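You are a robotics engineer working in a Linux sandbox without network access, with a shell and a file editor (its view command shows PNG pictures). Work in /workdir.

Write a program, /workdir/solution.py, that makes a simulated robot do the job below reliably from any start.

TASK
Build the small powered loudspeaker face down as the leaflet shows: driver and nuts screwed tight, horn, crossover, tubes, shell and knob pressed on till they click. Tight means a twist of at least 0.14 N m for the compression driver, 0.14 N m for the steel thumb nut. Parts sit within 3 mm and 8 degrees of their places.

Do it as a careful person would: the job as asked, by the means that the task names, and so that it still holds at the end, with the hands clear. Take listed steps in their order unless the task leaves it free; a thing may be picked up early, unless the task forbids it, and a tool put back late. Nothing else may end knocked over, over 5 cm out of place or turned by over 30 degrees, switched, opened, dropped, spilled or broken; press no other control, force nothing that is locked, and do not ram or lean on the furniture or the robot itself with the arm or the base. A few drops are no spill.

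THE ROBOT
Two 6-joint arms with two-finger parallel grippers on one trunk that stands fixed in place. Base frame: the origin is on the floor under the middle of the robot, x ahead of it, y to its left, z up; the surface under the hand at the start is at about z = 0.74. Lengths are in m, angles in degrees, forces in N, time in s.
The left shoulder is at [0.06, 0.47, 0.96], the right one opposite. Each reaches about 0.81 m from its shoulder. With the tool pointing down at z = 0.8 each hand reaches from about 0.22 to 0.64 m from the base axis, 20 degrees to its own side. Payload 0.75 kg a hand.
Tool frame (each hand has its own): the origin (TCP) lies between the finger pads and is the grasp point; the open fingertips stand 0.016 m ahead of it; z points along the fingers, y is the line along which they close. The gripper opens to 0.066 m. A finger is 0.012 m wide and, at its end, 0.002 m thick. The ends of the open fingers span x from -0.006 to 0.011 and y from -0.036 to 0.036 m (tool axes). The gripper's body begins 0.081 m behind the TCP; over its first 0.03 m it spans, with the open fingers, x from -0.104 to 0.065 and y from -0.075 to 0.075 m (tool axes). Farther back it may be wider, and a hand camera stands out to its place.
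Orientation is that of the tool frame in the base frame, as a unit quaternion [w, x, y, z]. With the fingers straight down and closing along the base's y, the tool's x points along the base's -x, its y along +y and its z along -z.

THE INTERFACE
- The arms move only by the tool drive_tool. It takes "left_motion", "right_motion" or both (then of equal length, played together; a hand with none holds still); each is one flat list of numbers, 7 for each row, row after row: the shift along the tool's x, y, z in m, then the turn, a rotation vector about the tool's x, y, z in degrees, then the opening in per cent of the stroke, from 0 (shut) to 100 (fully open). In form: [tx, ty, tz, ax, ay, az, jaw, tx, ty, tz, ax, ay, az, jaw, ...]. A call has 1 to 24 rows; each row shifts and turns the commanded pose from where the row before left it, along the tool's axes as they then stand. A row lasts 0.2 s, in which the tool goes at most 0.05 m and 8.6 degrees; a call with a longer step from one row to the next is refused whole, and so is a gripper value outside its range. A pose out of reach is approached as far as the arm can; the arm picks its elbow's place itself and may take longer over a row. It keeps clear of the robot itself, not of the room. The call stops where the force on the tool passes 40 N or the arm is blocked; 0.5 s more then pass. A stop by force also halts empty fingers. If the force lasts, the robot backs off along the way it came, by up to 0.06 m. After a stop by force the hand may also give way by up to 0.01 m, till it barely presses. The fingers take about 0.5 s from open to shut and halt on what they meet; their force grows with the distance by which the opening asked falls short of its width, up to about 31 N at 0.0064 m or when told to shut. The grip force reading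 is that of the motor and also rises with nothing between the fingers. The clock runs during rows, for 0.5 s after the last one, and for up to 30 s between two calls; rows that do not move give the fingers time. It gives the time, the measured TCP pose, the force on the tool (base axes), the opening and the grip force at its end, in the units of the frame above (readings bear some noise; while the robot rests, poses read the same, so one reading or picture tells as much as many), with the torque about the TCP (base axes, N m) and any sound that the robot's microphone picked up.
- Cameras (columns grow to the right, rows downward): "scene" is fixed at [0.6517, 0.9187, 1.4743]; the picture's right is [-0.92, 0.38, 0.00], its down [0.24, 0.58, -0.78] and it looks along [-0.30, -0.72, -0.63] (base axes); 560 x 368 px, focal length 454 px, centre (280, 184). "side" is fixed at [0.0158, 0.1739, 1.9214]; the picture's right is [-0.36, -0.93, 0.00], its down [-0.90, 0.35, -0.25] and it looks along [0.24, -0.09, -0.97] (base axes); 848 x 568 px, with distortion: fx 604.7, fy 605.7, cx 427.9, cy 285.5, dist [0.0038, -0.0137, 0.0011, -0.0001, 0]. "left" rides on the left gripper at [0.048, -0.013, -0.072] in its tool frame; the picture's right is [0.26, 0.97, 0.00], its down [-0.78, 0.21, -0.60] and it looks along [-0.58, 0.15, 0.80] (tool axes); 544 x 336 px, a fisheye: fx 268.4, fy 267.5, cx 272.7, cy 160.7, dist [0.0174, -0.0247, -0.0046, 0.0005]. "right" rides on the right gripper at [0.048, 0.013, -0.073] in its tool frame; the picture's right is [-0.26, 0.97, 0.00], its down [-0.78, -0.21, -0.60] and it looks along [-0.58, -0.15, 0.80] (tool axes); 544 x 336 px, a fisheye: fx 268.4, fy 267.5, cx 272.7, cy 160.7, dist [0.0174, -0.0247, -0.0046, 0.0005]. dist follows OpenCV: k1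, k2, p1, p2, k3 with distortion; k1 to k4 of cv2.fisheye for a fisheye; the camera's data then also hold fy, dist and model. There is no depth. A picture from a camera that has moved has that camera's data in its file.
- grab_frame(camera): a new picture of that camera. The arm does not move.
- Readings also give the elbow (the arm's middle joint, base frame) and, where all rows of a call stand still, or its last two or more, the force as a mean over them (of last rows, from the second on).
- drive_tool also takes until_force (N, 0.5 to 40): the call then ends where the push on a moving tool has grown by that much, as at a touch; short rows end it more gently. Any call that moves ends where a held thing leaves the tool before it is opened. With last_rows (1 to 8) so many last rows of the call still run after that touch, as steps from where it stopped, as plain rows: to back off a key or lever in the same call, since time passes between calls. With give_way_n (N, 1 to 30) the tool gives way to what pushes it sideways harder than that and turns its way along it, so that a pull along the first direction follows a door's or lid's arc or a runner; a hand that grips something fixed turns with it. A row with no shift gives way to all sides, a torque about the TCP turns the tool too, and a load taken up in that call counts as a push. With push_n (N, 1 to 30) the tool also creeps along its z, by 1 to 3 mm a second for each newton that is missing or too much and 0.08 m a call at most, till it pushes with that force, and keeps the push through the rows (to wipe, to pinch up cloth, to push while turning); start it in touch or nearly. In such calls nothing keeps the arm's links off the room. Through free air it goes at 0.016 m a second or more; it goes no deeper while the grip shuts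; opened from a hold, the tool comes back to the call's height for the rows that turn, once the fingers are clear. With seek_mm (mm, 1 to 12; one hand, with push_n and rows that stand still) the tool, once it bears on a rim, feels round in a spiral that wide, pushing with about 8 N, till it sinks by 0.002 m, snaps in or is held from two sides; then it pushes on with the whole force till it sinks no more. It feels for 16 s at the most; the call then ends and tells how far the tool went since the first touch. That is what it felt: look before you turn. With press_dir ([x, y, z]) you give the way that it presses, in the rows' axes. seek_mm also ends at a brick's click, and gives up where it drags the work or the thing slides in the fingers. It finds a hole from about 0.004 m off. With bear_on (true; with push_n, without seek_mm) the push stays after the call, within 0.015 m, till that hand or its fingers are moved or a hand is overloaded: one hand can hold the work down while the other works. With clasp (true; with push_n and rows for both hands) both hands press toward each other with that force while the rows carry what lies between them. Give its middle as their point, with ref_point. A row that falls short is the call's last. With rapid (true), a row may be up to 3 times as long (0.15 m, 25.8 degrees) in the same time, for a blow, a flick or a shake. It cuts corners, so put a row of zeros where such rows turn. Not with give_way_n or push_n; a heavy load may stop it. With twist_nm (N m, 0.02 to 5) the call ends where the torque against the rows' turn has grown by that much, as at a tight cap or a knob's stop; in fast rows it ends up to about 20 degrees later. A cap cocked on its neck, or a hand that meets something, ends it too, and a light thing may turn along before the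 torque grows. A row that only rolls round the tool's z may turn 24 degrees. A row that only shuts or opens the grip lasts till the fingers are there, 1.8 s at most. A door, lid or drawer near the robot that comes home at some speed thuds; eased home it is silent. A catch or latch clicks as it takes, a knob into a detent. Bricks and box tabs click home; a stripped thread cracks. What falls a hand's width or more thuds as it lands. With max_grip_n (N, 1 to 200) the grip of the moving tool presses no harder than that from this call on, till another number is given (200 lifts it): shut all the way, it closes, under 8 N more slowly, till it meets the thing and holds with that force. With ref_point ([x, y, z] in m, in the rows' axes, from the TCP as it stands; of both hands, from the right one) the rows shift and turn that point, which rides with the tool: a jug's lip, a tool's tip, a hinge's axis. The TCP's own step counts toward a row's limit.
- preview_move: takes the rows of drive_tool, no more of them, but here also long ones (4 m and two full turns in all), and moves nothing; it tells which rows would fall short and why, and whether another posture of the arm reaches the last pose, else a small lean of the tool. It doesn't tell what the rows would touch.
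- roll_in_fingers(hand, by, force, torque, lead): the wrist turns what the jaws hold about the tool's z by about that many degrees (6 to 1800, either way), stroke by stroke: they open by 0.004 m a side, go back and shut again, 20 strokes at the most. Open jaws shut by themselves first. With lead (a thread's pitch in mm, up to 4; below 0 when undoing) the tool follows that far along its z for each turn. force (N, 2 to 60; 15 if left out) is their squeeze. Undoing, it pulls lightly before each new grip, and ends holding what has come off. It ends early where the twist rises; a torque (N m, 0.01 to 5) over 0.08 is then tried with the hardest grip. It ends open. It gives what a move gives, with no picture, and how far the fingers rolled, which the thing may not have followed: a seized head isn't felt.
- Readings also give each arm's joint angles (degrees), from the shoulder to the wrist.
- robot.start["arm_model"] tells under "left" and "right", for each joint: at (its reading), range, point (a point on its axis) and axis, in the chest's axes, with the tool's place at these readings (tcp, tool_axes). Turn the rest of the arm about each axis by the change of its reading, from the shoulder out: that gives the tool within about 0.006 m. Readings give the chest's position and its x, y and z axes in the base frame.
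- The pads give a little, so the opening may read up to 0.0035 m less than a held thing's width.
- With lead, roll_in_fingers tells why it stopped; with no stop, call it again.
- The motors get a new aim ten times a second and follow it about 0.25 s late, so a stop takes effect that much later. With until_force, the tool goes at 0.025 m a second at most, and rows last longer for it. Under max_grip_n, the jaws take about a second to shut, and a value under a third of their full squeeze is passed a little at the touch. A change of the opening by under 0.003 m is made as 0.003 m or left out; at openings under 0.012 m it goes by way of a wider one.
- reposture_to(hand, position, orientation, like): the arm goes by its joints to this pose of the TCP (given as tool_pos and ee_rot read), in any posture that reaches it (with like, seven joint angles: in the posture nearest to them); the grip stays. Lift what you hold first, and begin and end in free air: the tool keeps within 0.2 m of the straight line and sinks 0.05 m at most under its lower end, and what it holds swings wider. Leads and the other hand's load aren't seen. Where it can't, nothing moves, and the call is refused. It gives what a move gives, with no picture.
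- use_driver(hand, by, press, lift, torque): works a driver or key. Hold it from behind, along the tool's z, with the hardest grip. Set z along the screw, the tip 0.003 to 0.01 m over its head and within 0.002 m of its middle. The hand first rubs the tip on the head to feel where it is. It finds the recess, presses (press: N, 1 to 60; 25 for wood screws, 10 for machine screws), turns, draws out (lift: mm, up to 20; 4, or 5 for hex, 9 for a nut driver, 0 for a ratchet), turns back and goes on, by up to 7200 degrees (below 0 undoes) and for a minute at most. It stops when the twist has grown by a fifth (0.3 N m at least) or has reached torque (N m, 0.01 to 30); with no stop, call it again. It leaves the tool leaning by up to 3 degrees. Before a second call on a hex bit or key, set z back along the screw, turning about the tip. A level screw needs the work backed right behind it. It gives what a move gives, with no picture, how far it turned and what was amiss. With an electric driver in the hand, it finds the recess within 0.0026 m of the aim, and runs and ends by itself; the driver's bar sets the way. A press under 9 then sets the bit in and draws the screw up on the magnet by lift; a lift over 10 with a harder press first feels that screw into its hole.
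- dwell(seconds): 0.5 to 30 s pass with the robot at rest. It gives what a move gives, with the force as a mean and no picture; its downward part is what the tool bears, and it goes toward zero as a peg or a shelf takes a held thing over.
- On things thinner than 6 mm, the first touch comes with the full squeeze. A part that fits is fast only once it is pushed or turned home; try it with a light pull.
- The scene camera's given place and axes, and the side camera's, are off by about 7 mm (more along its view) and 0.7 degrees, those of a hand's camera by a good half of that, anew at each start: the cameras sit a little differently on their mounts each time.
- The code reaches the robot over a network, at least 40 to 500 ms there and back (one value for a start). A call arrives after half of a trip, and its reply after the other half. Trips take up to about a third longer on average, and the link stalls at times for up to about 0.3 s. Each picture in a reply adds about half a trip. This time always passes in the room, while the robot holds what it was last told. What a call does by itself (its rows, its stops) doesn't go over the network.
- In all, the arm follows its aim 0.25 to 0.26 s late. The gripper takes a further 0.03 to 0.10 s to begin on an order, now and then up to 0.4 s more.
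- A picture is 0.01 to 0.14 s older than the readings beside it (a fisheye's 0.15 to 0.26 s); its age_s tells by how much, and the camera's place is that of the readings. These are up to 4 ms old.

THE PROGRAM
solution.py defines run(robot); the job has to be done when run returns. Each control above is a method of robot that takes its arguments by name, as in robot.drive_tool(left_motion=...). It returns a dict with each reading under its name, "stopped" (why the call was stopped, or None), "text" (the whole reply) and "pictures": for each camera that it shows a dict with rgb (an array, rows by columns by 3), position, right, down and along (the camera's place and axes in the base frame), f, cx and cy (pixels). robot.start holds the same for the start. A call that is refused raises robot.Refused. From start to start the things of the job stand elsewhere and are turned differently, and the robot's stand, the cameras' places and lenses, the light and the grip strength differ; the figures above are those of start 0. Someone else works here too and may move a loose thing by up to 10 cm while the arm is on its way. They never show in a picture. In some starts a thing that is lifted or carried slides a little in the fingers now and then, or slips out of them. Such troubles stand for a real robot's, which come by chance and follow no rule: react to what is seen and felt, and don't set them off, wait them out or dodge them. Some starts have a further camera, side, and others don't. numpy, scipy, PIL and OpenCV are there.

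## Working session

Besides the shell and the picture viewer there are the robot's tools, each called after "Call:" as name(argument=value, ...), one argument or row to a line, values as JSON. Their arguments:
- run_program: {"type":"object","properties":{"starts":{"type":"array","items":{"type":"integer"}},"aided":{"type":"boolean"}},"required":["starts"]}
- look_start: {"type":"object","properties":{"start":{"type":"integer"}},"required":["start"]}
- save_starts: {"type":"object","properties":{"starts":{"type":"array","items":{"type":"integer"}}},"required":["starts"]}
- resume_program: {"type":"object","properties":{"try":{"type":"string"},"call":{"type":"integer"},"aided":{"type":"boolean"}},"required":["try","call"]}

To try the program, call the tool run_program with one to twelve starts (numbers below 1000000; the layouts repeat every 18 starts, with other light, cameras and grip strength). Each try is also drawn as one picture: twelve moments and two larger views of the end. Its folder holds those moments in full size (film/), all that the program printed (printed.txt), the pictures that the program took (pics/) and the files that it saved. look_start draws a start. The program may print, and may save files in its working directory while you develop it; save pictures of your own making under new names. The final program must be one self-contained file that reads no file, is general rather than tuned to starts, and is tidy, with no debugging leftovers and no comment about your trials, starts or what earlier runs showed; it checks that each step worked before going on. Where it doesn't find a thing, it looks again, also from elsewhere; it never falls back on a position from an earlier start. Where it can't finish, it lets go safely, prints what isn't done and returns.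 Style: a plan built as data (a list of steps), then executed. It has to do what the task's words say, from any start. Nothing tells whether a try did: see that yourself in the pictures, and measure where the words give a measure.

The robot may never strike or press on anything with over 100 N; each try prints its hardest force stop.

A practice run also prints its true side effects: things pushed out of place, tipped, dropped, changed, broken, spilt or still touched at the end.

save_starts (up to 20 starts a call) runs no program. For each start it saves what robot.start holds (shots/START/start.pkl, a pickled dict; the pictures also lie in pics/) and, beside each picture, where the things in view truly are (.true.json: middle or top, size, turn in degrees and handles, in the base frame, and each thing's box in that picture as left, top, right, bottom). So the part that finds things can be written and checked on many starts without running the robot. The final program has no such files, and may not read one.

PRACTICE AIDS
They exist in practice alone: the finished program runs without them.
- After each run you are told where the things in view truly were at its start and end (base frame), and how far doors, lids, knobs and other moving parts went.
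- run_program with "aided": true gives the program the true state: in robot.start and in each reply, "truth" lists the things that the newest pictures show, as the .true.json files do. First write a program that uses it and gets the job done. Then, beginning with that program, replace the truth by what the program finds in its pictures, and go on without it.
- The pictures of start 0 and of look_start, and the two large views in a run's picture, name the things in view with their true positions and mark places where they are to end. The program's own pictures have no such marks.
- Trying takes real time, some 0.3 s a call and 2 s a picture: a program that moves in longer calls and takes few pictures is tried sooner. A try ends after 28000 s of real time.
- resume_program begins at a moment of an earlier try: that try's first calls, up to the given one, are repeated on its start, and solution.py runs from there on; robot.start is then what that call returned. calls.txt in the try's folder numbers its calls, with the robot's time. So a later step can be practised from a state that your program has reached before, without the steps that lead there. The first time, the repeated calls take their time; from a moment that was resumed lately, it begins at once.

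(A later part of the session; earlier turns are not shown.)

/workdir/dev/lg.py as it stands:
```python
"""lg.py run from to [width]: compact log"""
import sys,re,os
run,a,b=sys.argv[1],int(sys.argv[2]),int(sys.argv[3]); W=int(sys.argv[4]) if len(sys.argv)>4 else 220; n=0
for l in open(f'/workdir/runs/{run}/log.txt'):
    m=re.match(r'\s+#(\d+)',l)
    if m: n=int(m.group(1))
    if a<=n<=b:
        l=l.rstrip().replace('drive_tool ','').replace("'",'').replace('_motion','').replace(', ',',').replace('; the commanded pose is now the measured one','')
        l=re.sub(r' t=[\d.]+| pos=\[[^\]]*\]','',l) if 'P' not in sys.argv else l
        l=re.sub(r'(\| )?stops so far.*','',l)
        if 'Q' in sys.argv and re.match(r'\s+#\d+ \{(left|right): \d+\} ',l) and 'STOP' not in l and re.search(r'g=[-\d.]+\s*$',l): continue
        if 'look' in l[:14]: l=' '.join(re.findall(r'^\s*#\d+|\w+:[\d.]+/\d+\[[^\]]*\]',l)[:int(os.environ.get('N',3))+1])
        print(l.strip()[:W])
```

Call:
run_program(
  starts=[19,20,21,22,24,25],
  aided=true,
)

```text
start 19: the program ran to its end; ended at 1941 s after 1157 calls; force stops 0; side effects: none; picture: runs/021_start19/film.png
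truly, at the start (base frame, m): speaker baffle middle [0.44, 0.03, 0.759], turned -90.0 degrees; woofer middle [0.509, -0.199, 0.768], turned -97.0 degrees; amplifier plate middle [0.556, -0.378, 0.756], turned -14.0 degrees; tweeter horn middle [0.366, -0.191, 0.762], turned -158.0 degrees; compression driver middle [0.297, -0.333, 0.754], turned -109.0 degrees; crossover board middle [0.283, -0.468, 0.75], turned -180.0 degrees; red port tube middle [0.26, -0.208, 0.753], turned -155.0 degrees; red port tube middle [0.231, -0.045, 0.753], turned 16.0 degrees; rear shell middle [0.439, 0.389, 0.795], turned 110.0 degrees; steel thumb nut middle [0.279, 0.116, 0.751], turned 172.0 degrees; steel thumb nut middle [0.274, -0.134, 0.751], turned -17.0 degrees; steel thumb nut middle [0.303, -0.08, 0.751], turned 109.0 degrees; steel thumb nut middle [0.369, -0.297, 0.751], turned -109.0 degrees; yellow volume knob middle [0.215, -0.399, 0.748], turned 170.0 degrees; leaflet middle [0.716, 0.031, 0.873], turned -93.0 degrees
truly, at the end (base frame, m): speaker baffle middle [0.365, 0.029, 0.759], turned -79.0 degrees; woofer middle [0.353, 0.095, 0.788], turned -79.0 degrees; amplifier plate middle [0.366, 0.03, 0.859], turned -79.0 degrees; tweeter horn middle [0.382, -0.058, 0.783], turned -79.0 degrees; compression driver middle [0.382, -0.058, 0.81], turned -82.0 degrees; crossover board middle [0.37, 0.005, 0.775], turned 101.0 degrees; red port tube middle [0.321, -0.082, 0.788], turned 134.0 degrees; red port tube middle [0.447, -0.058, 0.788], turned -154.0 degrees; rear shell middle [0.368, 0.014, 0.815], turned -79.0 degrees; steel thumb nut middle [0.294, 0.135, 0.775], turned 130.0 degrees; steel thumb nut middle [0.38, -0.047, 0.868], turned 19.0 degrees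; steel thumb nut middle [0.351, 0.104, 0.868], turned -19.0 degrees; steel thumb nut middle [0.411, 0.056, 0.775], turned 91.0 degrees; yellow volume knob middle [0.398, -0.001, 0.868], turned 75.0 degrees
truly, parts that move: bench power supply amps knob turns from 0 (shut) to 270 (open) degrees: 0 at the start, 0 to 0 on the way, 0 at the end; bench power supply volts knob turns from 0 (shut) to 270 (open) degrees: 0 at the start, 0 to 0 on the way, 0 at the end; power button slides from 0 (shut) to 2 (open) mm: -0 at the start, -0 to -0 on the way, -0 at the end
first port tube: the tube is not where it was
second port tube: the tube does not click
finished

start 20: the program ran to its end; ended at 2101 s after 1107 calls; force stops 0; side effects: none; picture: runs/021_start20/film.png
truly, at the start (base frame, m): speaker baffle middle [0.5, 0.069, 0.759], turned -91.0 degrees; woofer middle [0.55, -0.16, 0.768], turned -87.0 degrees; amplifier plate middle [0.635, -0.361, 0.756], turned -168.0 degrees; tweeter horn middle [0.387, -0.139, 0.762], turned -86.0 degrees; compression driver middle [0.371, -0.296, 0.754], turned -139.0 degrees; crossover board middle [0.401, -0.422, 0.75], turned -99.0 degrees; red port tube middle [0.247, 0.205, 0.753], turned 17.0 degrees; red port tube middle [0.306, 0.065, 0.753], turned -73.0 degrees; rear shell middle [0.517, 0.45, 0.795], turned -180.0 degrees; steel thumb nut middle [0.296, -0.006, 0.751], turned -39.0 degrees; steel thumb nut middle [0.33, 0.241, 0.751], turned -101.0 degrees; steel thumb nut middle [0.454, 0.302, 0.751], turned -29.0 degrees; steel thumb nut middle [0.329, 0.342, 0.751], turned 172.0 degrees; yellow volume knob middle [0.369, 0.071, 0.748], turned -51.0 degrees
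truly, at the end (base frame, m): speaker baffle middle [0.343, 0.069, 0.759], turned -83.0 degrees; woofer middle [0.335, 0.136, 0.788], turned -83.0 degrees; amplifier plate middle [0.344, 0.069, 0.859], turned -84.0 degrees; tweeter horn middle [0.353, -0.019, 0.783], turned 97.0 degrees; compression driver middle [0.353, -0.019, 0.81], turned -10.0 degrees; crossover board middle [0.346, 0.045, 0.775], turned 97.0 degrees; red port tube middle [0.291, -0.038, 0.788], turned 97.0 degrees; red port tube middle [0.418, -0.023, 0.788], turned -21.0 degrees; rear shell middle [0.345, 0.054, 0.815], turned -83.0 degrees; steel thumb nut middle [0.352, -0.008, 0.868], turned -18.0 degrees; steel thumb nut middle [0.28, 0.18, 0.775], turned 30.0 degrees; steel thumb nut middle [0.334, 0.145, 0.868], turned 129.0 degrees; steel thumb nut middle [0.391, 0.092, 0.775], turned 74.0 degrees; yellow volume knob middle [0.373, 0.037, 0.868], turned -148.0 degrees
truly, parts that move: bench power supply amps knob turns from 0 (shut) to 270 (open) degrees: 0 at the start, 0 to 0 on the way, 0 at the end; bench power supply volts knob turns from 0 (shut) to 270 (open) degrees: 0 at the start, 0 to 0 on the way, 0 at the end; power button slides from 0 (shut) to 2 (open) mm: -0 at the start, -0 to -0 on the way, -0 at the end
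finished

start 21: the program ran to its end; ended at 1505 s after 876 calls; force stops 0; side effects: none; picture: runs/021_start21/film.png
truly, at the start (base frame, m): speaker baffle middle [0.505, 0.046, 0.759], turned -84.0 degrees; woofer middle [0.578, -0.21, 0.768], turned -85.0 degrees; amplifier plate middle [0.587, -0.415, 0.756], turned 105.0 degrees; tweeter horn middle [0.447, -0.199, 0.762], turned -80.0 degrees; compression driver middle [0.344, -0.31, 0.754], turned 80.0 degrees; crossover board middle [0.407, -0.502, 0.75], turned -120.0 degrees; red port tube middle [0.354, 0.046, 0.753], turned -27.0 degrees; red port tube middle [0.282, -0.04, 0.753], turned -101.0 degrees; rear shell middle [0.428, 0.361, 0.795], turned -2.0 degrees; steel thumb nut middle [0.275, 0.083, 0.751], turned 138.0 degrees; steel thumb nut middle [0.296, 0.195, 0.751], turned 164.0 degrees; steel thumb nut middle [0.309, -0.107, 0.751], turned 106.0 degrees; steel thumb nut middle [0.331, -0.162, 0.751], turned 162.0 degrees; yellow volume knob middle [0.348, -0.22, 0.748], turned -84.0 degrees
truly, at the end (base frame, m): speaker baffle middle [0.421, 0.025, 0.759], turned -75.0 degrees; woofer middle [0.403, 0.09, 0.788], turned -75.0 degrees; amplifier plate middle [0.587, -0.415, 0.756], turned 105.0 degrees; tweeter horn middle [0.443, -0.06, 0.783], turned -75.0 degrees; compression driver middle [0.443, -0.06, 0.81], turned 157.0 degrees; crossover board middle [0.427, 0.002, 0.775], turned 105.0 degrees; red port tube middle [0.435, -0.372, 0.753], turned 10.0 degrees; red port tube middle [0.372, -0.069, 0.778], turned 138.0 degrees; rear shell middle [0.428, 0.361, 0.795], turned -2.0 degrees; steel thumb nut middle [0.342, 0.126, 0.775], turned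 -142.0 degrees; steel thumb nut middle [0.296, 0.195, 0.751], turned 164.0 degrees; steel thumb nut middle [0.464, 0.055, 0.775], turned 120.0 degrees; steel thumb nut middle [0.392, -0.267, 0.751], turned 162.0 degrees; yellow volume knob middle [0.348, -0.22, 0.748], turned -84.0 degrees
truly, parts that move: bench power supply amps knob turns from 0 (shut) to 270 (open) degrees: 0 at the start, 0 to 0 on the way, 0 at the end; bench power supply volts knob turns from 0 (shut) to 270 (open) degrees: 0 at the start, 0 to 0 on the way, 0 at the end; power button slides from 0 (shut) to 2 (open) mm: -0 at the start, -0 to -0 on the way, -0 at the end
first port tube: the tube does not click
first port tube: the fingers did not close on the tube
first port tube: the fingers did not close on the tube
first port tube: the fingers did not close on the tube
first port tube: the fingers did not close on the nut
first port tube: the fingers did not close on the nut
first port tube: there is no way to bring the tube
first port tube: there is no way to bring the tube
crash

start 22: the program ran to its end; ended at 2510 s after 1335 calls; force stops 0; side effects: none; picture: runs/021_start22/film.png
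truly, at the start (base frame, m): speaker baffle middle [0.49, 0.13, 0.759], turned -90.0 degrees; woofer middle [0.545, -0.112, 0.768], turned -79.0 degrees; amplifier plate middle [0.536, -0.322, 0.756], turned 165.0 degrees; tweeter horn middle [0.412, -0.101, 0.762], turned 14.0 degrees; compression driver middle [0.289, -0.094, 0.754], turned -97.0 degrees; crossover board middle [0.379, -0.273, 0.75], turned 20.0 degrees; red port tube middle [0.298, -0.251, 0.753], turned 78.0 degrees; red port tube middle [0.333, -0.404, 0.753], turned 46.0 degrees; rear shell middle [0.474, 0.511, 0.795], turned 77.0 degrees; steel thumb nut middle [0.337, 0.278, 0.751], turned -114.0 degrees; steel thumb nut middle [0.304, 0.091, 0.751], turned 121.0 degrees; steel thumb nut middle [0.345, -0.066, 0.751], turned 89.0 degrees; steel thumb nut middle [0.285, -0.162, 0.751], turned -6.0 degrees; yellow volume knob middle [0.356, 0.15, 0.748], turned -1.0 degrees
truly, at the end (base frame, m): speaker baffle middle [0.361, 0.102, 0.759], turned -75.0 degrees; woofer middle [0.343, 0.167, 0.788], turned -75.0 degrees; amplifier plate middle [0.361, 0.103, 0.859], turned -75.0 degrees; tweeter horn middle [0.384, 0.017, 0.783], turned -74.0 degrees; compression driver middle [0.384, 0.017, 0.81], turned 53.0 degrees; crossover board middle [0.367, 0.079, 0.775], turned -74.0 degrees; red port tube middle [0.325, -0.011, 0.788], turned -161.0 degrees; red port tube middle [0.449, 0.022, 0.788], turned -166.0 degrees; rear shell middle [0.365, 0.088, 0.815], turned -75.0 degrees; steel thumb nut middle [0.404, 0.133, 0.775], turned -102.0 degrees; steel thumb nut middle [0.281, 0.203, 0.775], turned 52.0 degrees; steel thumb nut middle [0.34, 0.176, 0.868], turned -94.0 degrees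; steel thumb nut middle [0.381, 0.028, 0.868], turned -124.0 degrees; yellow volume knob middle [0.396, 0.075, 0.868], turned -151.0 degrees
truly, parts that move: bench power supply amps knob turns from 0 (shut) to 270 (open) degrees: 0 at the start, 0 to 0 on the way, 0 at the end; bench power supply volts knob turns from 0 (shut) to 270 (open) degrees: 0 at the start, 0 to 0 on the way, 0 at the end; power button slides from 0 (shut) to 2 (open) mm: -0 at the start, -0 to -0 on the way, -0 at the end
woofer: the arm was stopped: stopped in row 3 (right hand): the arm was blocked; the commanded pose is now the measured one
woofer: the arm was stopped: stopped in row 3 (right hand): the arm was blocked; the commanded pose is now the measured one
woofer: the arm was stopped: stopped in row 3 (right hand): the arm was blocked; the commanded pose is now the measured one
finished

start 24: the program ran to its end; ended at 2207 s after 1178 calls; force stops 0; side effects: none; picture: runs/021_start24/film.png
truly, at the start (base frame, m): speaker baffle middle [0.49, 0.13, 0.759], turned -90.0 degrees; woofer middle [0.544, -0.11, 0.768], turned -100.0 degrees; amplifier plate middle [0.632, -0.335, 0.756], turned 102.0 degrees; tweeter horn middle [0.409, -0.131, 0.762], turned -90.0 degrees; compression driver middle [0.308, -0.141, 0.754], turned 44.0 degrees; crossover board middle [0.411, -0.229, 0.75], turned -99.0 degrees; red port tube middle [0.342, -0.037, 0.753], turned 87.0 degrees; red port tube middle [0.418, -0.323, 0.753], turned 85.0 degrees; rear shell middle [0.492, 0.517, 0.795], turned 65.0 degrees; steel thumb nut middle [0.288, 0.213, 0.751], turned -173.0 degrees; steel thumb nut middle [0.307, 0.164, 0.751], turned -101.0 degrees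; steel thumb nut middle [0.267, 0.167, 0.751], turned -97.0 degrees; steel thumb nut middle [0.295, 0.119, 0.751], turned -179.0 degrees; yellow volume knob middle [0.314, 0.063, 0.748], turned -28.0 degrees
truly, at the end (base frame, m): speaker baffle middle [0.41, -0.02, 0.759], turned -49.0 degrees; woofer middle [0.366, 0.033, 0.788], turned 131.0 degrees; amplifier plate middle [0.41, -0.019, 0.859], turned -49.0 degrees; tweeter horn middle [0.468, -0.086, 0.783], turned -49.0 degrees; compression driver middle [0.468, -0.086, 0.81], turned 162.0 degrees; crossover board middle [0.426, -0.038, 0.775], turned -49.0 degrees; red port tube middle [0.524, -0.053, 0.788], turned 98.0 degrees; red port tube middle [0.427, -0.137, 0.788], turned -167.0 degrees; rear shell middle [0.42, -0.031, 0.815], turned -49.0 degrees; steel thumb nut middle [0.36, 0.038, 0.868], turned 111.0 degrees; steel thumb nut middle [0.436, 0.027, 0.775], turned 67.0 degrees; steel thumb nut middle [0.295, 0.037, 0.775], turned -151.0 degrees; steel thumb nut middle [0.461, -0.078, 0.868], turned -122.0 degrees; yellow volume knob middle [0.453, -0.029, 0.868], turned -13.0 degrees
truly, parts that move: bench power supply amps knob turns from 0 (shut) to 270 (open) degrees: 0 at the start, 0 to 0 on the way, 0 at the end; bench power supply volts knob turns from 0 (shut) to 270 (open) degrees: 0 at the start, 0 to 0 on the way, 0 at the end; power button slides from 0 (shut) to 2 (open) mm: -0 at the start, -0 to -0 on the way, -0 at the end
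rear shell: the shell slipped out of the fingers
finished

start 25: the program ran to its end; ended at 1916 s after 1116 calls; force stops 0; side effects: none; picture: runs/021_start25/film.png
truly, at the start (base frame, m): speaker baffle middle [0.552, 0.135, 0.759], turned -96.0 degrees; woofer middle [0.605, -0.106, 0.768], turned -92.0 degrees; amplifier plate middle [0.602, -0.35, 0.756], turned 130.0 degrees; tweeter horn middle [0.46, -0.092, 0.762], turned 101.0 degrees; compression driver middle [0.323, 0.082, 0.754], turned -116.0 degrees; crossover board middle [0.412, -0.23, 0.75], turned -171.0 degrees; red port tube middle [0.358, -0.085, 0.753], turned 163.0 degrees; red port tube middle [0.401, -0.003, 0.753], turned -19.0 degrees; rear shell middle [0.441, 0.48, 0.795], turned -79.0 degrees; steel thumb nut middle [0.396, 0.081, 0.751], turned -64.0 degrees; steel thumb nut middle [0.409, 0.162, 0.751], turned -58.0 degrees; steel thumb nut middle [0.408, 0.204, 0.751], turned 6.0 degrees; steel thumb nut middle [0.343, 0.259, 0.751], turned -28.0 degrees; yellow volume knob middle [0.334, -0.147, 0.748], turned 97.0 degrees
truly, at the end (base frame, m): speaker baffle middle [0.394, 0.051, 0.759], turned -86.0 degrees; woofer middle [0.389, 0.12, 0.788], turned 4.0 degrees; amplifier plate middle [0.394, 0.052, 0.859], turned -86.0 degrees; tweeter horn middle [0.4, -0.037, 0.783], turned 94.0 degrees; compression driver middle [0.4, -0.037, 0.81], turned -111.0 degrees; crossover board middle [0.395, 0.027, 0.775], turned 94.0 degrees; red port tube middle [0.337, -0.053, 0.788], turned 50.0 degrees; red port tube middle [0.465, -0.044, 0.788], turned -160.0 degrees; rear shell middle [0.395, 0.036, 0.815], turned -86.0 degrees; steel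 thumb nut middle [0.442, 0.073, 0.775], turned 55.0 degrees; steel thumb nut middle [0.335, 0.165, 0.775], turned -171.0 degrees; steel thumb nut middle [0.399, -0.026, 0.868], turned 158.0 degrees; steel thumb nut middle [0.388, 0.128, 0.868], turned 98.0 degrees; yellow volume knob middle [0.431, -0.137, 0.748], turned 93.0 degrees
truly, parts that move: bench power supply amps knob turns from 0 (shut) to 270 (open) degrees: 0 at the start, 0 to 0 on the way, 0 at the end; bench power supply volts knob turns from 0 (shut) to 270 (open) degrees: 0 at the start, 0 to 0 on the way, 0 at the end; power button slides from 0 (shut) to 2 (open) mm: -0 at the start, -0 to -0 on the way, -0 at the end
volume knob: the knob is not where it was
volume knob: there is no way to bring the knob
volume knob: there is no way to bring the knob
volume knob: there is no way to bring the knob
volume knob: there is no way to bring the knob
volume knob: there is no way to bring the knob
volume knob: there is no way to bring the knob
volume knob: there is no way to bring the knob
crash
```

```bash
cd /workdir; tr '\n' ';' < /tmp/mem.txt; echo; N=2 python3 dev/lg.py 021_start21 585 720 170 Q | grep -v -E "^#[0-9]+ ?$" | head -150
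```

```text
367 1;1304 13;1711 13;1761 13;1820 13;1831 13;1832 13;1794 13;1794 13;1806 13;1813 13;1778 13;1803 13;1774 13;1566 12;1501 11;1506 11;1513 11;1513 11;1031 9;1022 7;582 4;583 3;579 3;584 3;370 2;415 1;
#585 baff:0.50/517[-4,-4,-0,-0d] woof:0.76/141[-4,-3,-1,-0d]
inspect 0.67 [ 0.2  0.1  2.1 -0.3  0.3  0. ]
press_on first port tube
#588 baff:0.79/249[-4,-4,-0,-0d] woof:0.82/183[-4,-3,-1,-0d]
pushed 8.0 0.0
pushed 13.0 -0.2
pushed 17.0 -0.1
pushed 21.0 -0.3
pushed 25.0 -0.2
pushed 28.0 -0.2
pushed 31.0 -0.5
#600 {right: 1,max_grip_n: 200} F=[0.6,0.2,-0.4] M=[0.02,0.0,0.01] w=0.066 g=0.1
#601 baff:0.77/143[-4,-3,-0,-0d] woof:0.83/181[-4,-3,-1,-0d]
TROUBLE first port tube the tube does not click
release
take_stock _
#605 baff:0.76/239[-4,-4,-0,-0d] woof:0.83/209[-4,-3,-1,-0d]
#608 baff:0.72/317[-4,-3,-0,-0d] cros:0.74/95[-4,-4,0,-0d]
#611 baff:0.75/618[-4,-3,-0,-0d] woof:0.86/88[-4,-3,-1,-0d]
fit first port tube
carry Leg(right tube tilt 40 from (504.2,-58.7,815.0) yaw 54.1 tilt 179.9 to (425.2,-347.9,753.3) yaw -80.0 tilt 90.0 cost 26.1 last=False)
#614 baff:0.45/470[-4,-3,-0,-0d] woof:0.91/20[-4,-3,-1,-0d]
#616 baff:0.52/453[-4,-3,-0,-0d] woof:0.85/46[-4,-3,-1,-0d]
#618 {right: 1,max_grip_n: 200} F=[-3.7,-1.8,0.5] M=[0.0,0.0,0.01] w=0.0257 g=32.8
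#620 tube:0.77/117[-4,-4,2 tilt 180/180] baff:0.52/302[-4,-3,-0,-0d]
lay right (425.2,-347.9,753.3) yaw -80.0 tilt 90.0
#622 tube:0.61/117[-6,-3,1 tilt 90/90] ampl:0.69/269[-5,-6,1,0d]
#624 {right: 4,push_n: 2,press_dir: [0.74,-0.0,0.67]} F=[-2.8,-1.3,3.4] M=[0.05,0.06,-0.01] w=0.0257 g=32.8
let_go: held vs anchor [-0.4  0.   0.  -0.1  0.   0.2]
#625 {right: 1,max_grip_n: 200} F=[-1.4,-1.9,1.4] M=[0.05,0.0,0.04] w=0.0387 g=0.1
#627 ampl:0.82/175[-5,-6,1,0d] tube:0.75/86[-5,-4,0]
carry Leg(right tube tilt 42 from (425.3,-349.0,753.3) yaw -80.2 tilt 90.0 to (400.0,-375.0,740.0) yaw 30.0 tilt 0.0 cost 11.0 last=False)
#628 {right: 24} F=[1.3,0.5,-1.8] M=[0.02,-0.03,-0.01] w=0.0438 g=0.1  right hand out of reach,approached as far as the arm can: row 19 (row 19: joint 4,6 at its end (1 i
#629 {right: 11} F=[1.1,0.7,-2.4] M=[0.02,-0.04,0.03] w=0.0438 g=0.0  right hand out of reach,approached as far as the arm can: row 1 (row 1: joint 4,6 at its end (1 is a
#630 ampl:0.61/399[-11,-6,1,1d]
#631 {right: 18} F=[1.7,0.7,-1.6] M=[-0.01,-0.02,0.02] w=0.0438 g=0.1  right hand out of reach,approached as far as the arm can: row 1 (row 1: joint 4,6 at its end (1 is 
#632 ampl:0.63/395[-11,-6,1,1d]
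#633 {right: 20} F=[1.0,1.8,-2.2] M=[-0.01,-0.03,0.0] w=0.0438 g=0.0  right hand out of reach,approached as far as the arm can: row 1 (row 1: joint 4,6 at its end (1 is a
#634 {right: 19} F=[1.7,-0.4,-2.0] M=[-0.05,-0.05,0.01] w=0.0438 g=0.1  right hand out of reach,approached as far as the arm can: row 2 (row 2: joint 4,6 at its end (1 is
#635 {right: 19} F=[2.0,0.3,-2.4] M=[-0.03,-0.05,-0.04] w=0.0438 g=0.0  right hand out of reach,approached as far as the arm can: row 1 (row 1: joint 4,6 at its end (1 is
#636 {right: 1,max_grip_n: 200} F=[0.9,0.5,-0.9] M=[0.01,0.01,0.0] w=0.0 g=25.7
TROUBLE first port tube the fingers did not close on the tube
release
#637 {right: 1,max_grip_n: 200} F=[0.6,-0.8,-1.3] M=[0.02,-0.02,-0.01] w=0.013 g=0.1
take_stock _
#640 {right: 11} F=[0.9,-2.2,-1.5] M=[0.32,0.06,-0.22] w=0.0657 g=0.0  right hand out of reach,approached as far as the arm can: row 1 (row 1: joint 4,6 at its end (1 is 
#641 ampl:0.50/93[-11,-5,1,1d]
#642 {right: 9} F=[2.6,-1.1,-1.6] M=[0.33,0.0,-0.24] w=0.0657 g=0.0  right hand out of reach,approached as far as the arm can: row 1 (row 1: joint 4,6 at its end (1 is at
#643 ampl:0.80/96[-19,-7,1,1d]
#644 {right: 9} F=[2.8,-1.7,-0.6] M=[0.26,0.04,-0.22] w=0.0657 g=0.1  right hand out of reach,approached as far as the arm can: row 1 (row 1: joint 4,6 at its end (1 is a
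#645 ampl:0.82/121[-18,-7,1,1d]
fit first port tube
carry Leg(right tube tilt 2 from (304.6,-48.1,753.2) yaw 168.7 tilt 90.1 to (312.5,-285.0,753.3) yaw 180.0 tilt 90.0 cost 15.5 last=False)
#646 {right: 16} F=[2.5,-0.2,-0.4] M=[0.16,0.0,-0.1] w=0.0436 g=0.2  right hand out of reach,approached as far as the arm can: row 1 (row 1: joint 4,6 at its end (1 is at
#647 ampl:0.78/127[-18,-7,1,1d]
#648 {right: 24} F=[3.6,0.5,-0.7] M=[0.16,0.06,-0.12] w=0.0436 g=0.1  right hand out of reach,approached as far as the arm can: row 2 (row 2: joint 4,6 at its end (1 is a
#649 {right: 6} F=[1.8,-2.0,-0.8] M=[0.21,0.09,-0.19] w=0.0436 g=0.0  right hand out of reach,approached as far as the arm can: row 1 (row 1: joint 4,6 at its end (1 is a
#650 ampl:0.70/188[-18,-7,1,1d]
#651 {right: 24} F=[3.0,-2.0,-0.7] M=[0.25,0.08,-0.21] w=0.0436 g=0.0  right hand out of reach,approached as far as the arm can: row 2 (row 2: joint 4,6 at its end (1 is 
#652 {right: 24} F=[2.6,-0.3,-1.4] M=[0.23,0.05,-0.22] w=0.0436 g=0.2  right hand out of reach,approached as far as the arm can: row 1 (row 1: joint 4,6 at its end (1 is 
#654 {right: 24} F=[3.1,-1.9,-0.2] M=[0.3,0.12,-0.23] w=0.0436 g=0.1  right hand out of reach,approached as far as the arm can: row 2 (row 2: joint 4,6 at its end (1 is a
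#655 {right: 24} F=[1.5,-1.4,-0.5] M=[0.28,0.0,-0.2] w=0.0436 g=0.1  right hand out of reach,approached as far as the arm can: row 1 (row 1: joint 4,6 at its end (1 is at
#656 {right: 7} F=[2.9,-1.6,-1.2] M=[0.22,0.1,-0.19] w=0.0436 g=0.1  right hand out of reach,approached as far as the arm can: row 2 (row 2: joint 4,6 at its end (1 is at
#657 {right: 24} F=[1.7,-1.1,-0.1] M=[0.25,0.14,-0.18] w=0.0436 g=0.0  right hand out of reach,approached as far as the arm can: row 2 (row 2: joint 4,6 at its end (1 is 
#658 {right: 24} F=[1.5,-1.7,-0.5] M=[0.31,0.1,-0.22] w=0.0436 g=0.1  right hand out of reach,approached as far as the arm can: row 1 (row 1: joint 4,6 at its end (1 is a
#659 {right: 6} F=[1.4,-1.0,-0.4] M=[0.23,0.04,-0.2] w=0.0436 g=0.1  right hand out of reach,approached as far as the arm can: row 2 (row 2: joint 4,6 at its end (1 is at
#660 {right: 1,max_grip_n: 200} F=[0.5,-1.6,0.1] M=[0.26,0.06,-0.16] w=0.0 g=26.2
TROUBLE first port tube the fingers did not close on the tube
release
#661 {right: 1,max_grip_n: 200} F=[0.6,-2.7,-0.5] M=[0.27,0.07,-0.25] w=0.013 g=0.2
take_stock _
#664 {right: 14} F=[-1.0,-1.8,-1.7] M=[0.15,0.01,-0.1] w=0.0655 g=0.1  right hand out of reach,approached as far as the arm can: row 1 (row 1: joint 4,6 at its end (1 is 
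#665 baff:0.10/148[-4,-3,-0,-0d] horn:0.19/8[-4,-3,-0,-0d]
#666 {right: 14} F=[-0.5,0.1,-0.3] M=[0.08,-0.02,-0.08] w=0.0655 g=0.1  right hand out of reach,approached as far as the arm can: row 1 (row 1: joint 4,6 at its end (1 is
#667 baff:0.10/140[-4,-3,-0,-0d] horn:0.35/8[-4,-3,-0,-0d]
#668 {right: 14} F=[-0.4,-0.6,-1.3] M=[0.09,0.0,-0.04] w=0.0655 g=0.0  right hand out of reach,approached as far as the arm can: row 1 (row 1: joint 4,6 at its end (1 is 
#669 baff:0.10/146[-4,-3,-0,-0d] horn:0.35/10[-4,-3,-0,-0d]
struck off baffle [np.float64(0.10212210312451908),np.float64(0.1147987197339746),np.float64(0.11828923210743861)]
candidate baffle 0.31 0.27 (721.6,452.6,740.0) yaw 94.6 tilt 0.0
candidate baffle 0.28 0.24 (724.8,452.3,740.0) yaw -83.6 tilt 0.0
candidate baffle 0.33 0.26 (762.9,418.4,740.0) yaw 78.4 tilt 0.0
candidate baffle 0.3 0.25 (758.0,419.0,740.0) yaw -104.5 tilt 0.0
#670 {right: 9} F=[-0.6,-1.0,-1.2] M=[0.05,-0.01,-0.04] w=0.0655 g=0.1  right hand out of reach,approached as far as the arm can: row 2 (row 2: joint 4,6 at its end (1 is
#672 shel:0.91/134[-3,0,0,-0d] knob:0.71/7[-5,-3,0]
#673 {right: 9} F=[0.3,-1.6,-1.9] M=[0.15,-0.02,-0.04] w=0.0655 g=0.1  right hand out of reach,approached as far as the arm can: row 2 (row 2: joint 4,6 at its end (1 is 
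#675 shel:0.77/126[-3,0,0,-0d] tube:0.84/66[-4,-3,0]
#676 {right: 8} F=[-0.9,0.7,-1.3] M=[0.06,-0.05,-0.1] w=0.0655 g=0.0  right hand out of reach,approached as far as the arm can: row 2 (row 2: joint 4,6 at its end (1 is a
#678 shel:0.67/431[-2,-0,0,-0d] tube:0.57/33[-4,-3,0]
#679 {right: 7} F=[0.8,0.9,-1.2] M=[0.06,0.0,-0.07] w=0.0655 g=0.1  right hand out of reach,approached as far as the arm can: row 2 (row 2: joint 4,6 at its end (1 is at 
#681 shel:0.48/222[-2,-0,0,-0d]
#682 {right: 7} F=[0.3,-0.5,-1.0] M=[0.04,-0.02,0.01] w=0.0655 g=0.1  right hand out of reach,approached as far as the arm can: row 2 (row 2: joint 4,6 at its end (1 is a
#684 shel:0.82/176[-2,-0,0,-0d]
#685 {right: 6} F=[-0.6,0.6,-2.5] M=[0.02,-0.01,-0.03] w=0.0655 g=0.0  right hand out of reach,approached as far as the arm can: row 1 (row 1: joint 4,6 at its end (1 is 
#687 shel:0.82/319[-2,-0,0,-0d]
#689 {right: 13} F=[-1.5,-0.8,-0.6] M=[0.08,0.05,-0.01] w=0.0655 g=0.1  right hand out of reach,approached as far as the arm can: row 1 (row 1: joint 4,6 at its end (1 is
#690 ampl:0.63/164[-18,-7,1,1d] tube:0.13/20[-5,-5,0]
#691 {right: 16} F=[-0.9,-1.0,-0.7] M=[0.07,0.05,-0.01] w=0.0655 g=0.1  right hand out of reach,approached as far as the arm can: row 1 (row 1: joint 4,6 at its end (1 is
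#692 ampl:0.66/164[-18,-7,1,1d] tube:0.13/20[-5,-5,0]
#693 {right: 9} F=[-0.6,-0.4,-0.4] M=[0.04,-0.01,-0.04] w=0.0655 g=0.0  right hand out of reach,approached as far as the arm can: row 1 (row 1: joint 4,6 at its end (1 is
#694 ampl:0.67/160[-17,-7,1,1d] tube:0.17/24[-5,-5,0]
#695 {right: 8} F=[-1.6,0.0,-0.6] M=[0.0,0.0,-0.01] w=0.0655 g=0.1  right hand out of reach,approached as far as the arm can: row 5 (row 5: joint 4 at its end (1 is at th
#696 ampl:0.69/129[-18,-7,1,1d] tube:0.25/27[-5,-4,0]
#698 ampl:0.69/157[-18,-7,1,1d]
#699 {right: 10} F=[3.5,-0.4,0.1] M=[-0.04,0.02,0.02] w=0.0655 g=0.1  right hand out of reach,approached as far as the arm can: row 2 (row 2: joint 4,6 at its end (1 is a
#700 ampl:0.71/175[-18,-7,1,1d]
struck off tube [np.float64(0.126385297474147),np.float64(0.1285834915568625),np.float64(0.16754349881156785),np.float64(0.25341052306478495)]
struck off nut [np.float64(0.29350206624002734)]
struck off knob [np.float64(0.16759676871613322)]
candidate baffle 0.81 0.71 (416.6,21.7,740.0) yaw -75.2 tilt 0.0
candidate baffle 0.37 0.33 (416.6,19.9,740.0) yaw 104.3 tilt 0.0
found baffle (416.6,21.7,740.0) yaw -75.2 tilt 0.0
candidate tube 0.78 0.79 (426.2,-405.1,753.3) yaw 99.3 tilt 90.0
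found tube (426.2,-405.1,753.3) yaw 99.3 tilt 90.0
candidate nut 0.69 0.28 (652.0,-117.1,740.0) yaw -0.0 tilt 0.0
candidate nut 0.68 0.27 (632.0,-117.2,740.0) yaw 0.0 tilt 0.0
candidate nut 0.66 0.34 (674.8,-106.0,750.5) yaw -167.6 tilt 90.0
candidate nut 0.72 0.35 (649.8,327.0,750.5) yaw -0.4 tilt 90.0
candidate knob 0.7 0.74 (334.2,-216.2,751.0) yaw -95.8 tilt 90.0
candidate knob 0.68 0.75 (333.6,-222.6,740.0) yaw 0.0 tilt 0.0
candidate knob 0.68 0.75 (333.6,-222.6,757.0) yaw -90.0 tilt 180.0
found knob (334.2,-216.2,751.0) yaw -95.8 tilt 90.0
#701 {right: 9} F=[1.8,-0.9,1.0] M=[0.0,0.06,0.03] w=0.0655 g=0.1  right hand out of reach,approached as far as the arm can: row 2 (row 2: joint 4,6 at its end (1 is at t
#703 baff:0.63/507[-5,-3,-0,-0d] woof:0.79/341[-4,-3,-0,-0d]
#704 {right: 8} F=[2.2,-0.2,0.7] M=[0.01,0.02,-0.05] w=0.0655 g=0.2  right hand out of reach,approached as far as the arm can: row 2 (row 2: joint 4,6 at its end (1 is at
#706 baff:0.71/463[-5,-3,-0,-0d] woof:0.81/312[-4,-3,-1,-0d]
#708 {right: 7} F=[1.3,0.1,0.5] M=[-0.01,0.0,-0.01] w=0.0655 g=0.0  right hand out of reach,approached as far as the arm can: row 1 (row 1: joint 4,6 at its end (1 is at 
#709 baff:0.37/35[-5,-3,-0,-0d] ampl:0.66/174[-18,-7,1,1d]
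#710 {right: 7} F=[1.4,-1.0,0.5] M=[-0.02,0.05,0.03] w=0.0655 g=0.0  right hand out of reach,approached as far as the arm can: row 1 (row 1: joint 4,6 at its end (1 is at
#711 baff:0.37/32[-5,-3,-0,-0d] ampl:0.68/174[-18,-7,1,1d]
#712 {right: 13} F=[2.7,-1.1,0.5] M=[-0.01,0.02,0.05] w=0.0655 g=0.1  right hand out of reach,approached as far as the arm can: row 1 (row 1: joint 4,6 at its end (1 is a
#713 baff:0.36/40[-5,-3,-0,-0d] ampl:0.68/175[-18,-7,1,0d]
#714 {right: 13} F=[2.6,0.3,0.4] M=[0.02,0.02,0.02] w=0.0655 g=0.0  right hand out of reach,approached as far as the arm can: row 1 (row 1: joint 4,6 at its end (1 is at 
#715 baff:0.42/50[-5,-3,-0,-0d] ampl:0.69/175[-18,-7,1,0d]
#716 {right: 7} F=[2.4,0.9,0.2] M=[0.0,0.0,0.0] w=0.0655 g=0.1  right hand out of reach,approached as far as the arm can: row 2 (row 2: joint 4,6 at its end (1 is at the 
#718 shel:0.84/97[-2,-0,0,-0d] baff:0.51/187[-5,-3,-0,-0d]
#719 {right: 6} F=[1.2,-0.5,-0.1] M=[0.01,0.0,0.0] w=0.0655 g=0.1  right hand out of reach,approached as far as the arm can: row 1 (row 1: joint 4,6 at its end (1 is at t
```

View /workdir/runs/021_start20/film.png

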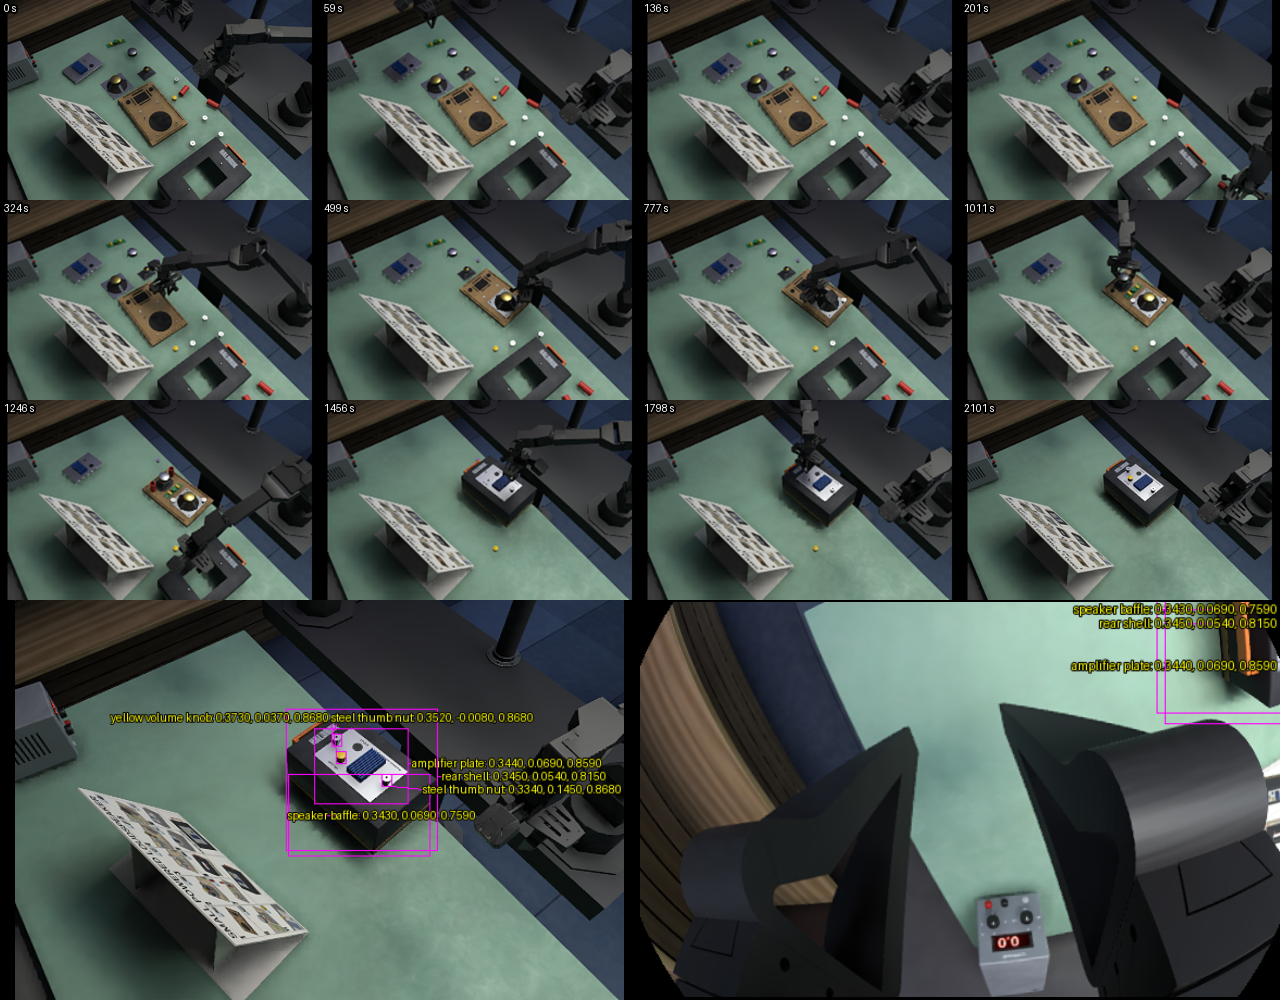

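```bash
cd /workdir; cat src/i_room.py; grep -n -E "TROUBLE|^carry|^drag|^unblock|^restation|found|struck" runs/021_start25/log.txt | cut -c1-170 | tail -32; grep -n -B4 -A1 "blocked" runs/021_start22/log.txt | grep -v look | cut -c1-230 | head -40
```

```text
# ---------------------------------------------------------------- room

CELL = 2 * MM
CORNER, CELLS = np.array([-0.1, -0.9]), (560, 900)
STAND_FRONT, STAND_TOP, TALL = 0.18, 0.833, 0.99
HAND_BODY = Shape().box("finger", -19.5, 0, 169, 150, -140, -81).cone("finger", 0, 0, 45, -240, -140)
HAND_CAMERA = Shape().box("finger", 0, 0, 30, 30, -30, 1)


def cells_of(points):
    index = np.rint((points[..., :2] - CORNER) / CELL).astype(int)
    return np.clip(index[..., 0], 0, CELLS[0] - 1), np.clip(index[..., 1], 0, CELLS[1] - 1)


def disc(radius):
    return cv2.getStructuringElement(cv2.MORPH_ELLIPSE, (2 * round(radius / CELL) + 1,) * 2)


def hand_cloud(arm, opening):
    """Points on the hand in the tool frame."""
    finger = FINGER.skin(4 * MM) + (0, opening / 2, 0)
    body = HAND_BODY.skin(10 * MM)
    body = body[(body[:, 2] > -0.082) | (np.hypot(body[:, 0], body[:, 1]) > 0.04)]
    return np.vstack([finger, finger * (1, -1, 1), body, apply(arm.mount, HAND_CAMERA.skin(6 * MM))])


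class Relief:
    """Heights of things over the table, seen from above."""

    def __init__(self, bodies, ground=None):
        self.heights = np.full(CELLS, TABLE, np.float32) if ground is None else ground.copy()
        for shape, place in bodies:
            points = apply(place, shape.skin(1.9 * MM))
            np.maximum.at(self.heights, cells_of(points), points[:, 2].astype(np.float32))
        self.grown = {}

    def clearance(self, places, cloud, margin):
        """Least height of a cloud of points, at each of the places, over all within the margin beside it."""
        if margin not in self.grown:
            self.grown[margin] = cv2.dilate(self.heights, disc(margin))
        places = np.reshape(places, (-1, 4, 4))
        result = np.zeros(len(places))
        for first in range(0, len(places), 64):
            points = apply_all(places[first:first + 64], cloud)
            result[first:first + 64] = (points[..., 2] - self.grown[margin][cells_of(points)]).min(1)
        return result

    def crowding(self, places, cloud):
        """A cost for coming near things; infinite for touching them."""
        places = np.reshape(places, (-1, 4, 4))
        cost, near = np.zeros(len(places)), np.arange(len(places))
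        for margin, price in ((12 * MM, 1.0), (8 * MM, 3.0), (4 * MM, np.inf)):
            near = near[self.clearance(places[near], cloud, margin) < 2.5 * MM]
            cost[near] = price
        return cost


class Room:
    """Where the table top is, and how high all is that is no part of the job."""

    def __init__(self, things):
        self.things = things
        self.top, self.ground = np.zeros(CELLS, bool), np.full(CELLS, TALL, np.float32)

    def furnish(self, top, heights):
        self.top, self.ground = top, heights.astype(np.float32)
        self.ground[:round((STAND_FRONT - CORNER[0]) / CELL)] = STAND_TOP

    def relief(self, but=None, ghosts=()):
        """The relief without one thing, and with bodies that are yet to come."""
        return Relief([*((t.shape, t.pose()) for t in self.things if but not in (t, t.root())), *ghosts], self.ground)

    def free(self, relief):
        """Distance of each cell from all that is not bare table."""
        bare = self.top & (cv2.dilate(relief.heights, disc(CELL)) < TABLE + MM)
        return cv2.distanceTransform(bare.astype(np.uint8), cv2.DIST_L2, 5) * CELL
290:drag Leg(left baffle tilt 0 from (554.2,135.2,739.9) yaw -96.5 tilt 0.1 to (398.4,29.3,740.0) yaw -86.6 tilt 0.0 cost 0.2 last=True)
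305:carry Leg(right woofer tilt 32 from (430.0,-405.0,740.1) yaw -149.8 tilt 0.0 to (401.5,103.6,760.0) yaw -176.2 tilt 0.1 cost 4.2 last=True)
339:carry Leg(left nut tilt 0 from (610.0,464.5,740.0) yaw -150.0 tilt 0.0 to (348.8,150.8,764.0) yaw -56.1 tilt 0.1 cost 0.8 last=True)
476:carry Leg(left nut tilt 0 from (610.4,403.6,740.0) yaw -165.0 tilt 0.0 to (449.9,64.6,764.0) yaw 108.8 tilt 0.2 cost 0.6 last=True)
624:carry Leg(right crossover tilt 16 from (413.9,-231.1,740.0) yaw 8.8 tilt 0.0 to (398.5,24.2,765.3) yaw 94.7 tilt 0.1 cost 1.3 last=True)
663:carry Leg(right horn tilt 0 from (519.0,-194.2,740.3) yaw -74.5 tilt 0.0 to (404.7,-39.6,760.2) yaw -85.3 tilt 0.1 cost 0.1 last=True)
705:carry Leg(right driver tilt 0 from (550.2,-494.2,739.7) yaw -150.0 tilt 0.0 to (405.1,-39.8,796.1) yaw -160.1 tilt 0.1 cost 0.1 last=True)
806:carry Leg(right tube tilt 42 from (339.2,-486.3,753.4) yaw -60.3 tilt 90.0 to (470.1,-46.5,760.1) yaw 109.8 tilt 0.1 cost 8.9 last=True)
852:carry Leg(right tube tilt 42 from (344.5,-298.1,753.2) yaw -79.9 tilt 90.0 to (343.2,-56.5,759.9) yaw -39.9 tilt 0.1 cost 10.3 last=True)
902:carry Leg(left shell tilt 0 from (440.9,497.7,740.2) yaw -79.4 tilt 0.1 to (398.9,49.5,760.0) yaw -84.5 tilt 0.1 cost 0.2 last=True)
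957:carry Leg(right amplifier tilt 8 from (605.0,-351.1,740.2) yaw 129.7 tilt 0.1 to (445.0,-420.0,740.0) yaw 90.0 tilt 0.0 cost 10.7 last=False)
976:carry Leg(right amplifier tilt 32 from (444.9,-420.9,740.1) yaw 90.0 tilt 0.0 to (398.6,49.4,842.0) yaw -84.8 tilt 0.1 cost 6.0 last=True)
1014:carry Leg(left nut tilt 8 from (344.6,259.7,740.0) yaw 0.0 tilt 0.0 to (392.9,126.8,856.4) yaw 65.1 tilt 0.3 cost 0.4 last=True)
1146:carry Leg(left nut tilt 16 from (594.8,329.5,740.0) yaw 135.0 tilt 0.0 to (405.4,-24.6,857.1) yaw -54.5 tilt 0.4 cost 1.7 last=True)
1333:carry Leg(right knob tilt 16 from (336.3,-148.5,739.9) yaw -0.0 tilt 0.0 to (425.2,16.9,859.1) yaw 64.2 tilt 0.2 cost 3.2 last=True)
1337:TROUBLE volume knob the knob is not where it was
1348:struck off knob [np.float64(0.0005023455399457906), np.float64(0.0007260720557973709), np.float64(0.0032336319912105818)]
1352:found knob (432.4,-138.3,757.0) yaw 0.0 tilt 180.0
1358:unblock knob volume knob
1359:TROUBLE volume knob there is no way to bring the knob
1371:unblock knob volume knob
1372:TROUBLE volume knob there is no way to bring the knob
1384:unblock knob volume knob
1385:TROUBLE volume knob there is no way to bring the knob
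1397:unblock knob volume knob
1398:TROUBLE volume knob there is no way to bring the knob
1410:unblock knob volume knob
1411:TROUBLE volume knob there is no way to bring the knob
1423:unblock knob volume knob
1424:TROUBLE volume knob there is no way to bring the knob
1436:unblock knob volume knob
1437:TROUBLE volume knob there is no way to bring the knob
284-  #193 t=382.5 drive_tool {'right_motion': 3} pos=[0.3435, 0.1647, 0.8256] F=[6.6, 14.7, -10.7] M=[-0.05, 0.04, 0.05] w=0.0528 g=32.8  
286-  aligned? [ 1.   0.5 19.8  0.1 -0.4 -0.4]
287:  #195 t=384.6 drive_tool {'right_motion': 4} pos=[0.3431, 0.1642, 0.8266] F=[-0.3, 0.2, -4.0] M=[0.03, -0.03, -0.02] w=0.0528 g=33.2 STOP stopped in row 3 (right hand): the arm was blocked; the commanded pose is now the measu
288:TROUBLE woofer the arm was stopped: stopped in row 3 (right hand): the arm was blocked; the commanded pose is now the measured one
289-release 
290-  #196 t=385.6 drive_tool {'right_motion': 1} pos=[0.3455, 0.1662, 0.8283] F=[2.8, 6.3, -5.5] M=[-0.02, 0.03, 0.05] w=0.0528 g=32.6  stops so far: 1
291-  #197 t=387.4 drive_tool {'right_motion': 5} pos=[0.3416, 0.1607, 0.8341] F=[3.9, 7.6, -10.3] M=[0.06, -0.01, 0.02] w=0.0528 g=33.1  stops so far: 1
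293-lay right (655.0,-180.0,740.0) yaw 165.0 tilt 0.0
294:  #199 t=389.9 drive_tool {'right_motion': 24} pos=[0.3381, 0.151, 0.8233] F=[-0.8, -0.9, -3.9] M=[-0.08, 0.06, 0.01] w=0.0528 g=33.0 STOP stopped in row 3 (right hand): the arm was blocked; the commanded pose is now the measu
295:TROUBLE woofer the arm was stopped: stopped in row 3 (right hand): the arm was blocked; the commanded pose is now the measured one
296-release 
297-  #200 t=391.0 drive_tool {'right_motion': 1} pos=[0.339, 0.1547, 0.8271] F=[0.0, 0.2, -7.3] M=[-0.03, -0.04, -0.04] w=0.0528 g=32.9  stops so far: 2
298-  #201 t=392.8 drive_tool {'right_motion': 5} pos=[0.3375, 0.1484, 0.8296] F=[5.2, 9.9, -10.9] M=[0.06, -0.01, 0.04] w=0.0528 g=32.9  stops so far: 2
300-lay right (655.0,-180.0,740.0) yaw 165.0 tilt 0.0
301:  #203 t=395.3 drive_tool {'right_motion': 24} pos=[0.3316, 0.1356, 0.8147] F=[-2.0, -4.7, -2.9] M=[-0.11, 0.0, -0.01] w=0.0528 g=32.2 STOP stopped in row 3 (right hand): the arm was blocked; the commanded pose is now the meas
302:TROUBLE woofer the arm was stopped: stopped in row 3 (right hand): the arm was blocked; the commanded pose is now the measured one
303-release 
```

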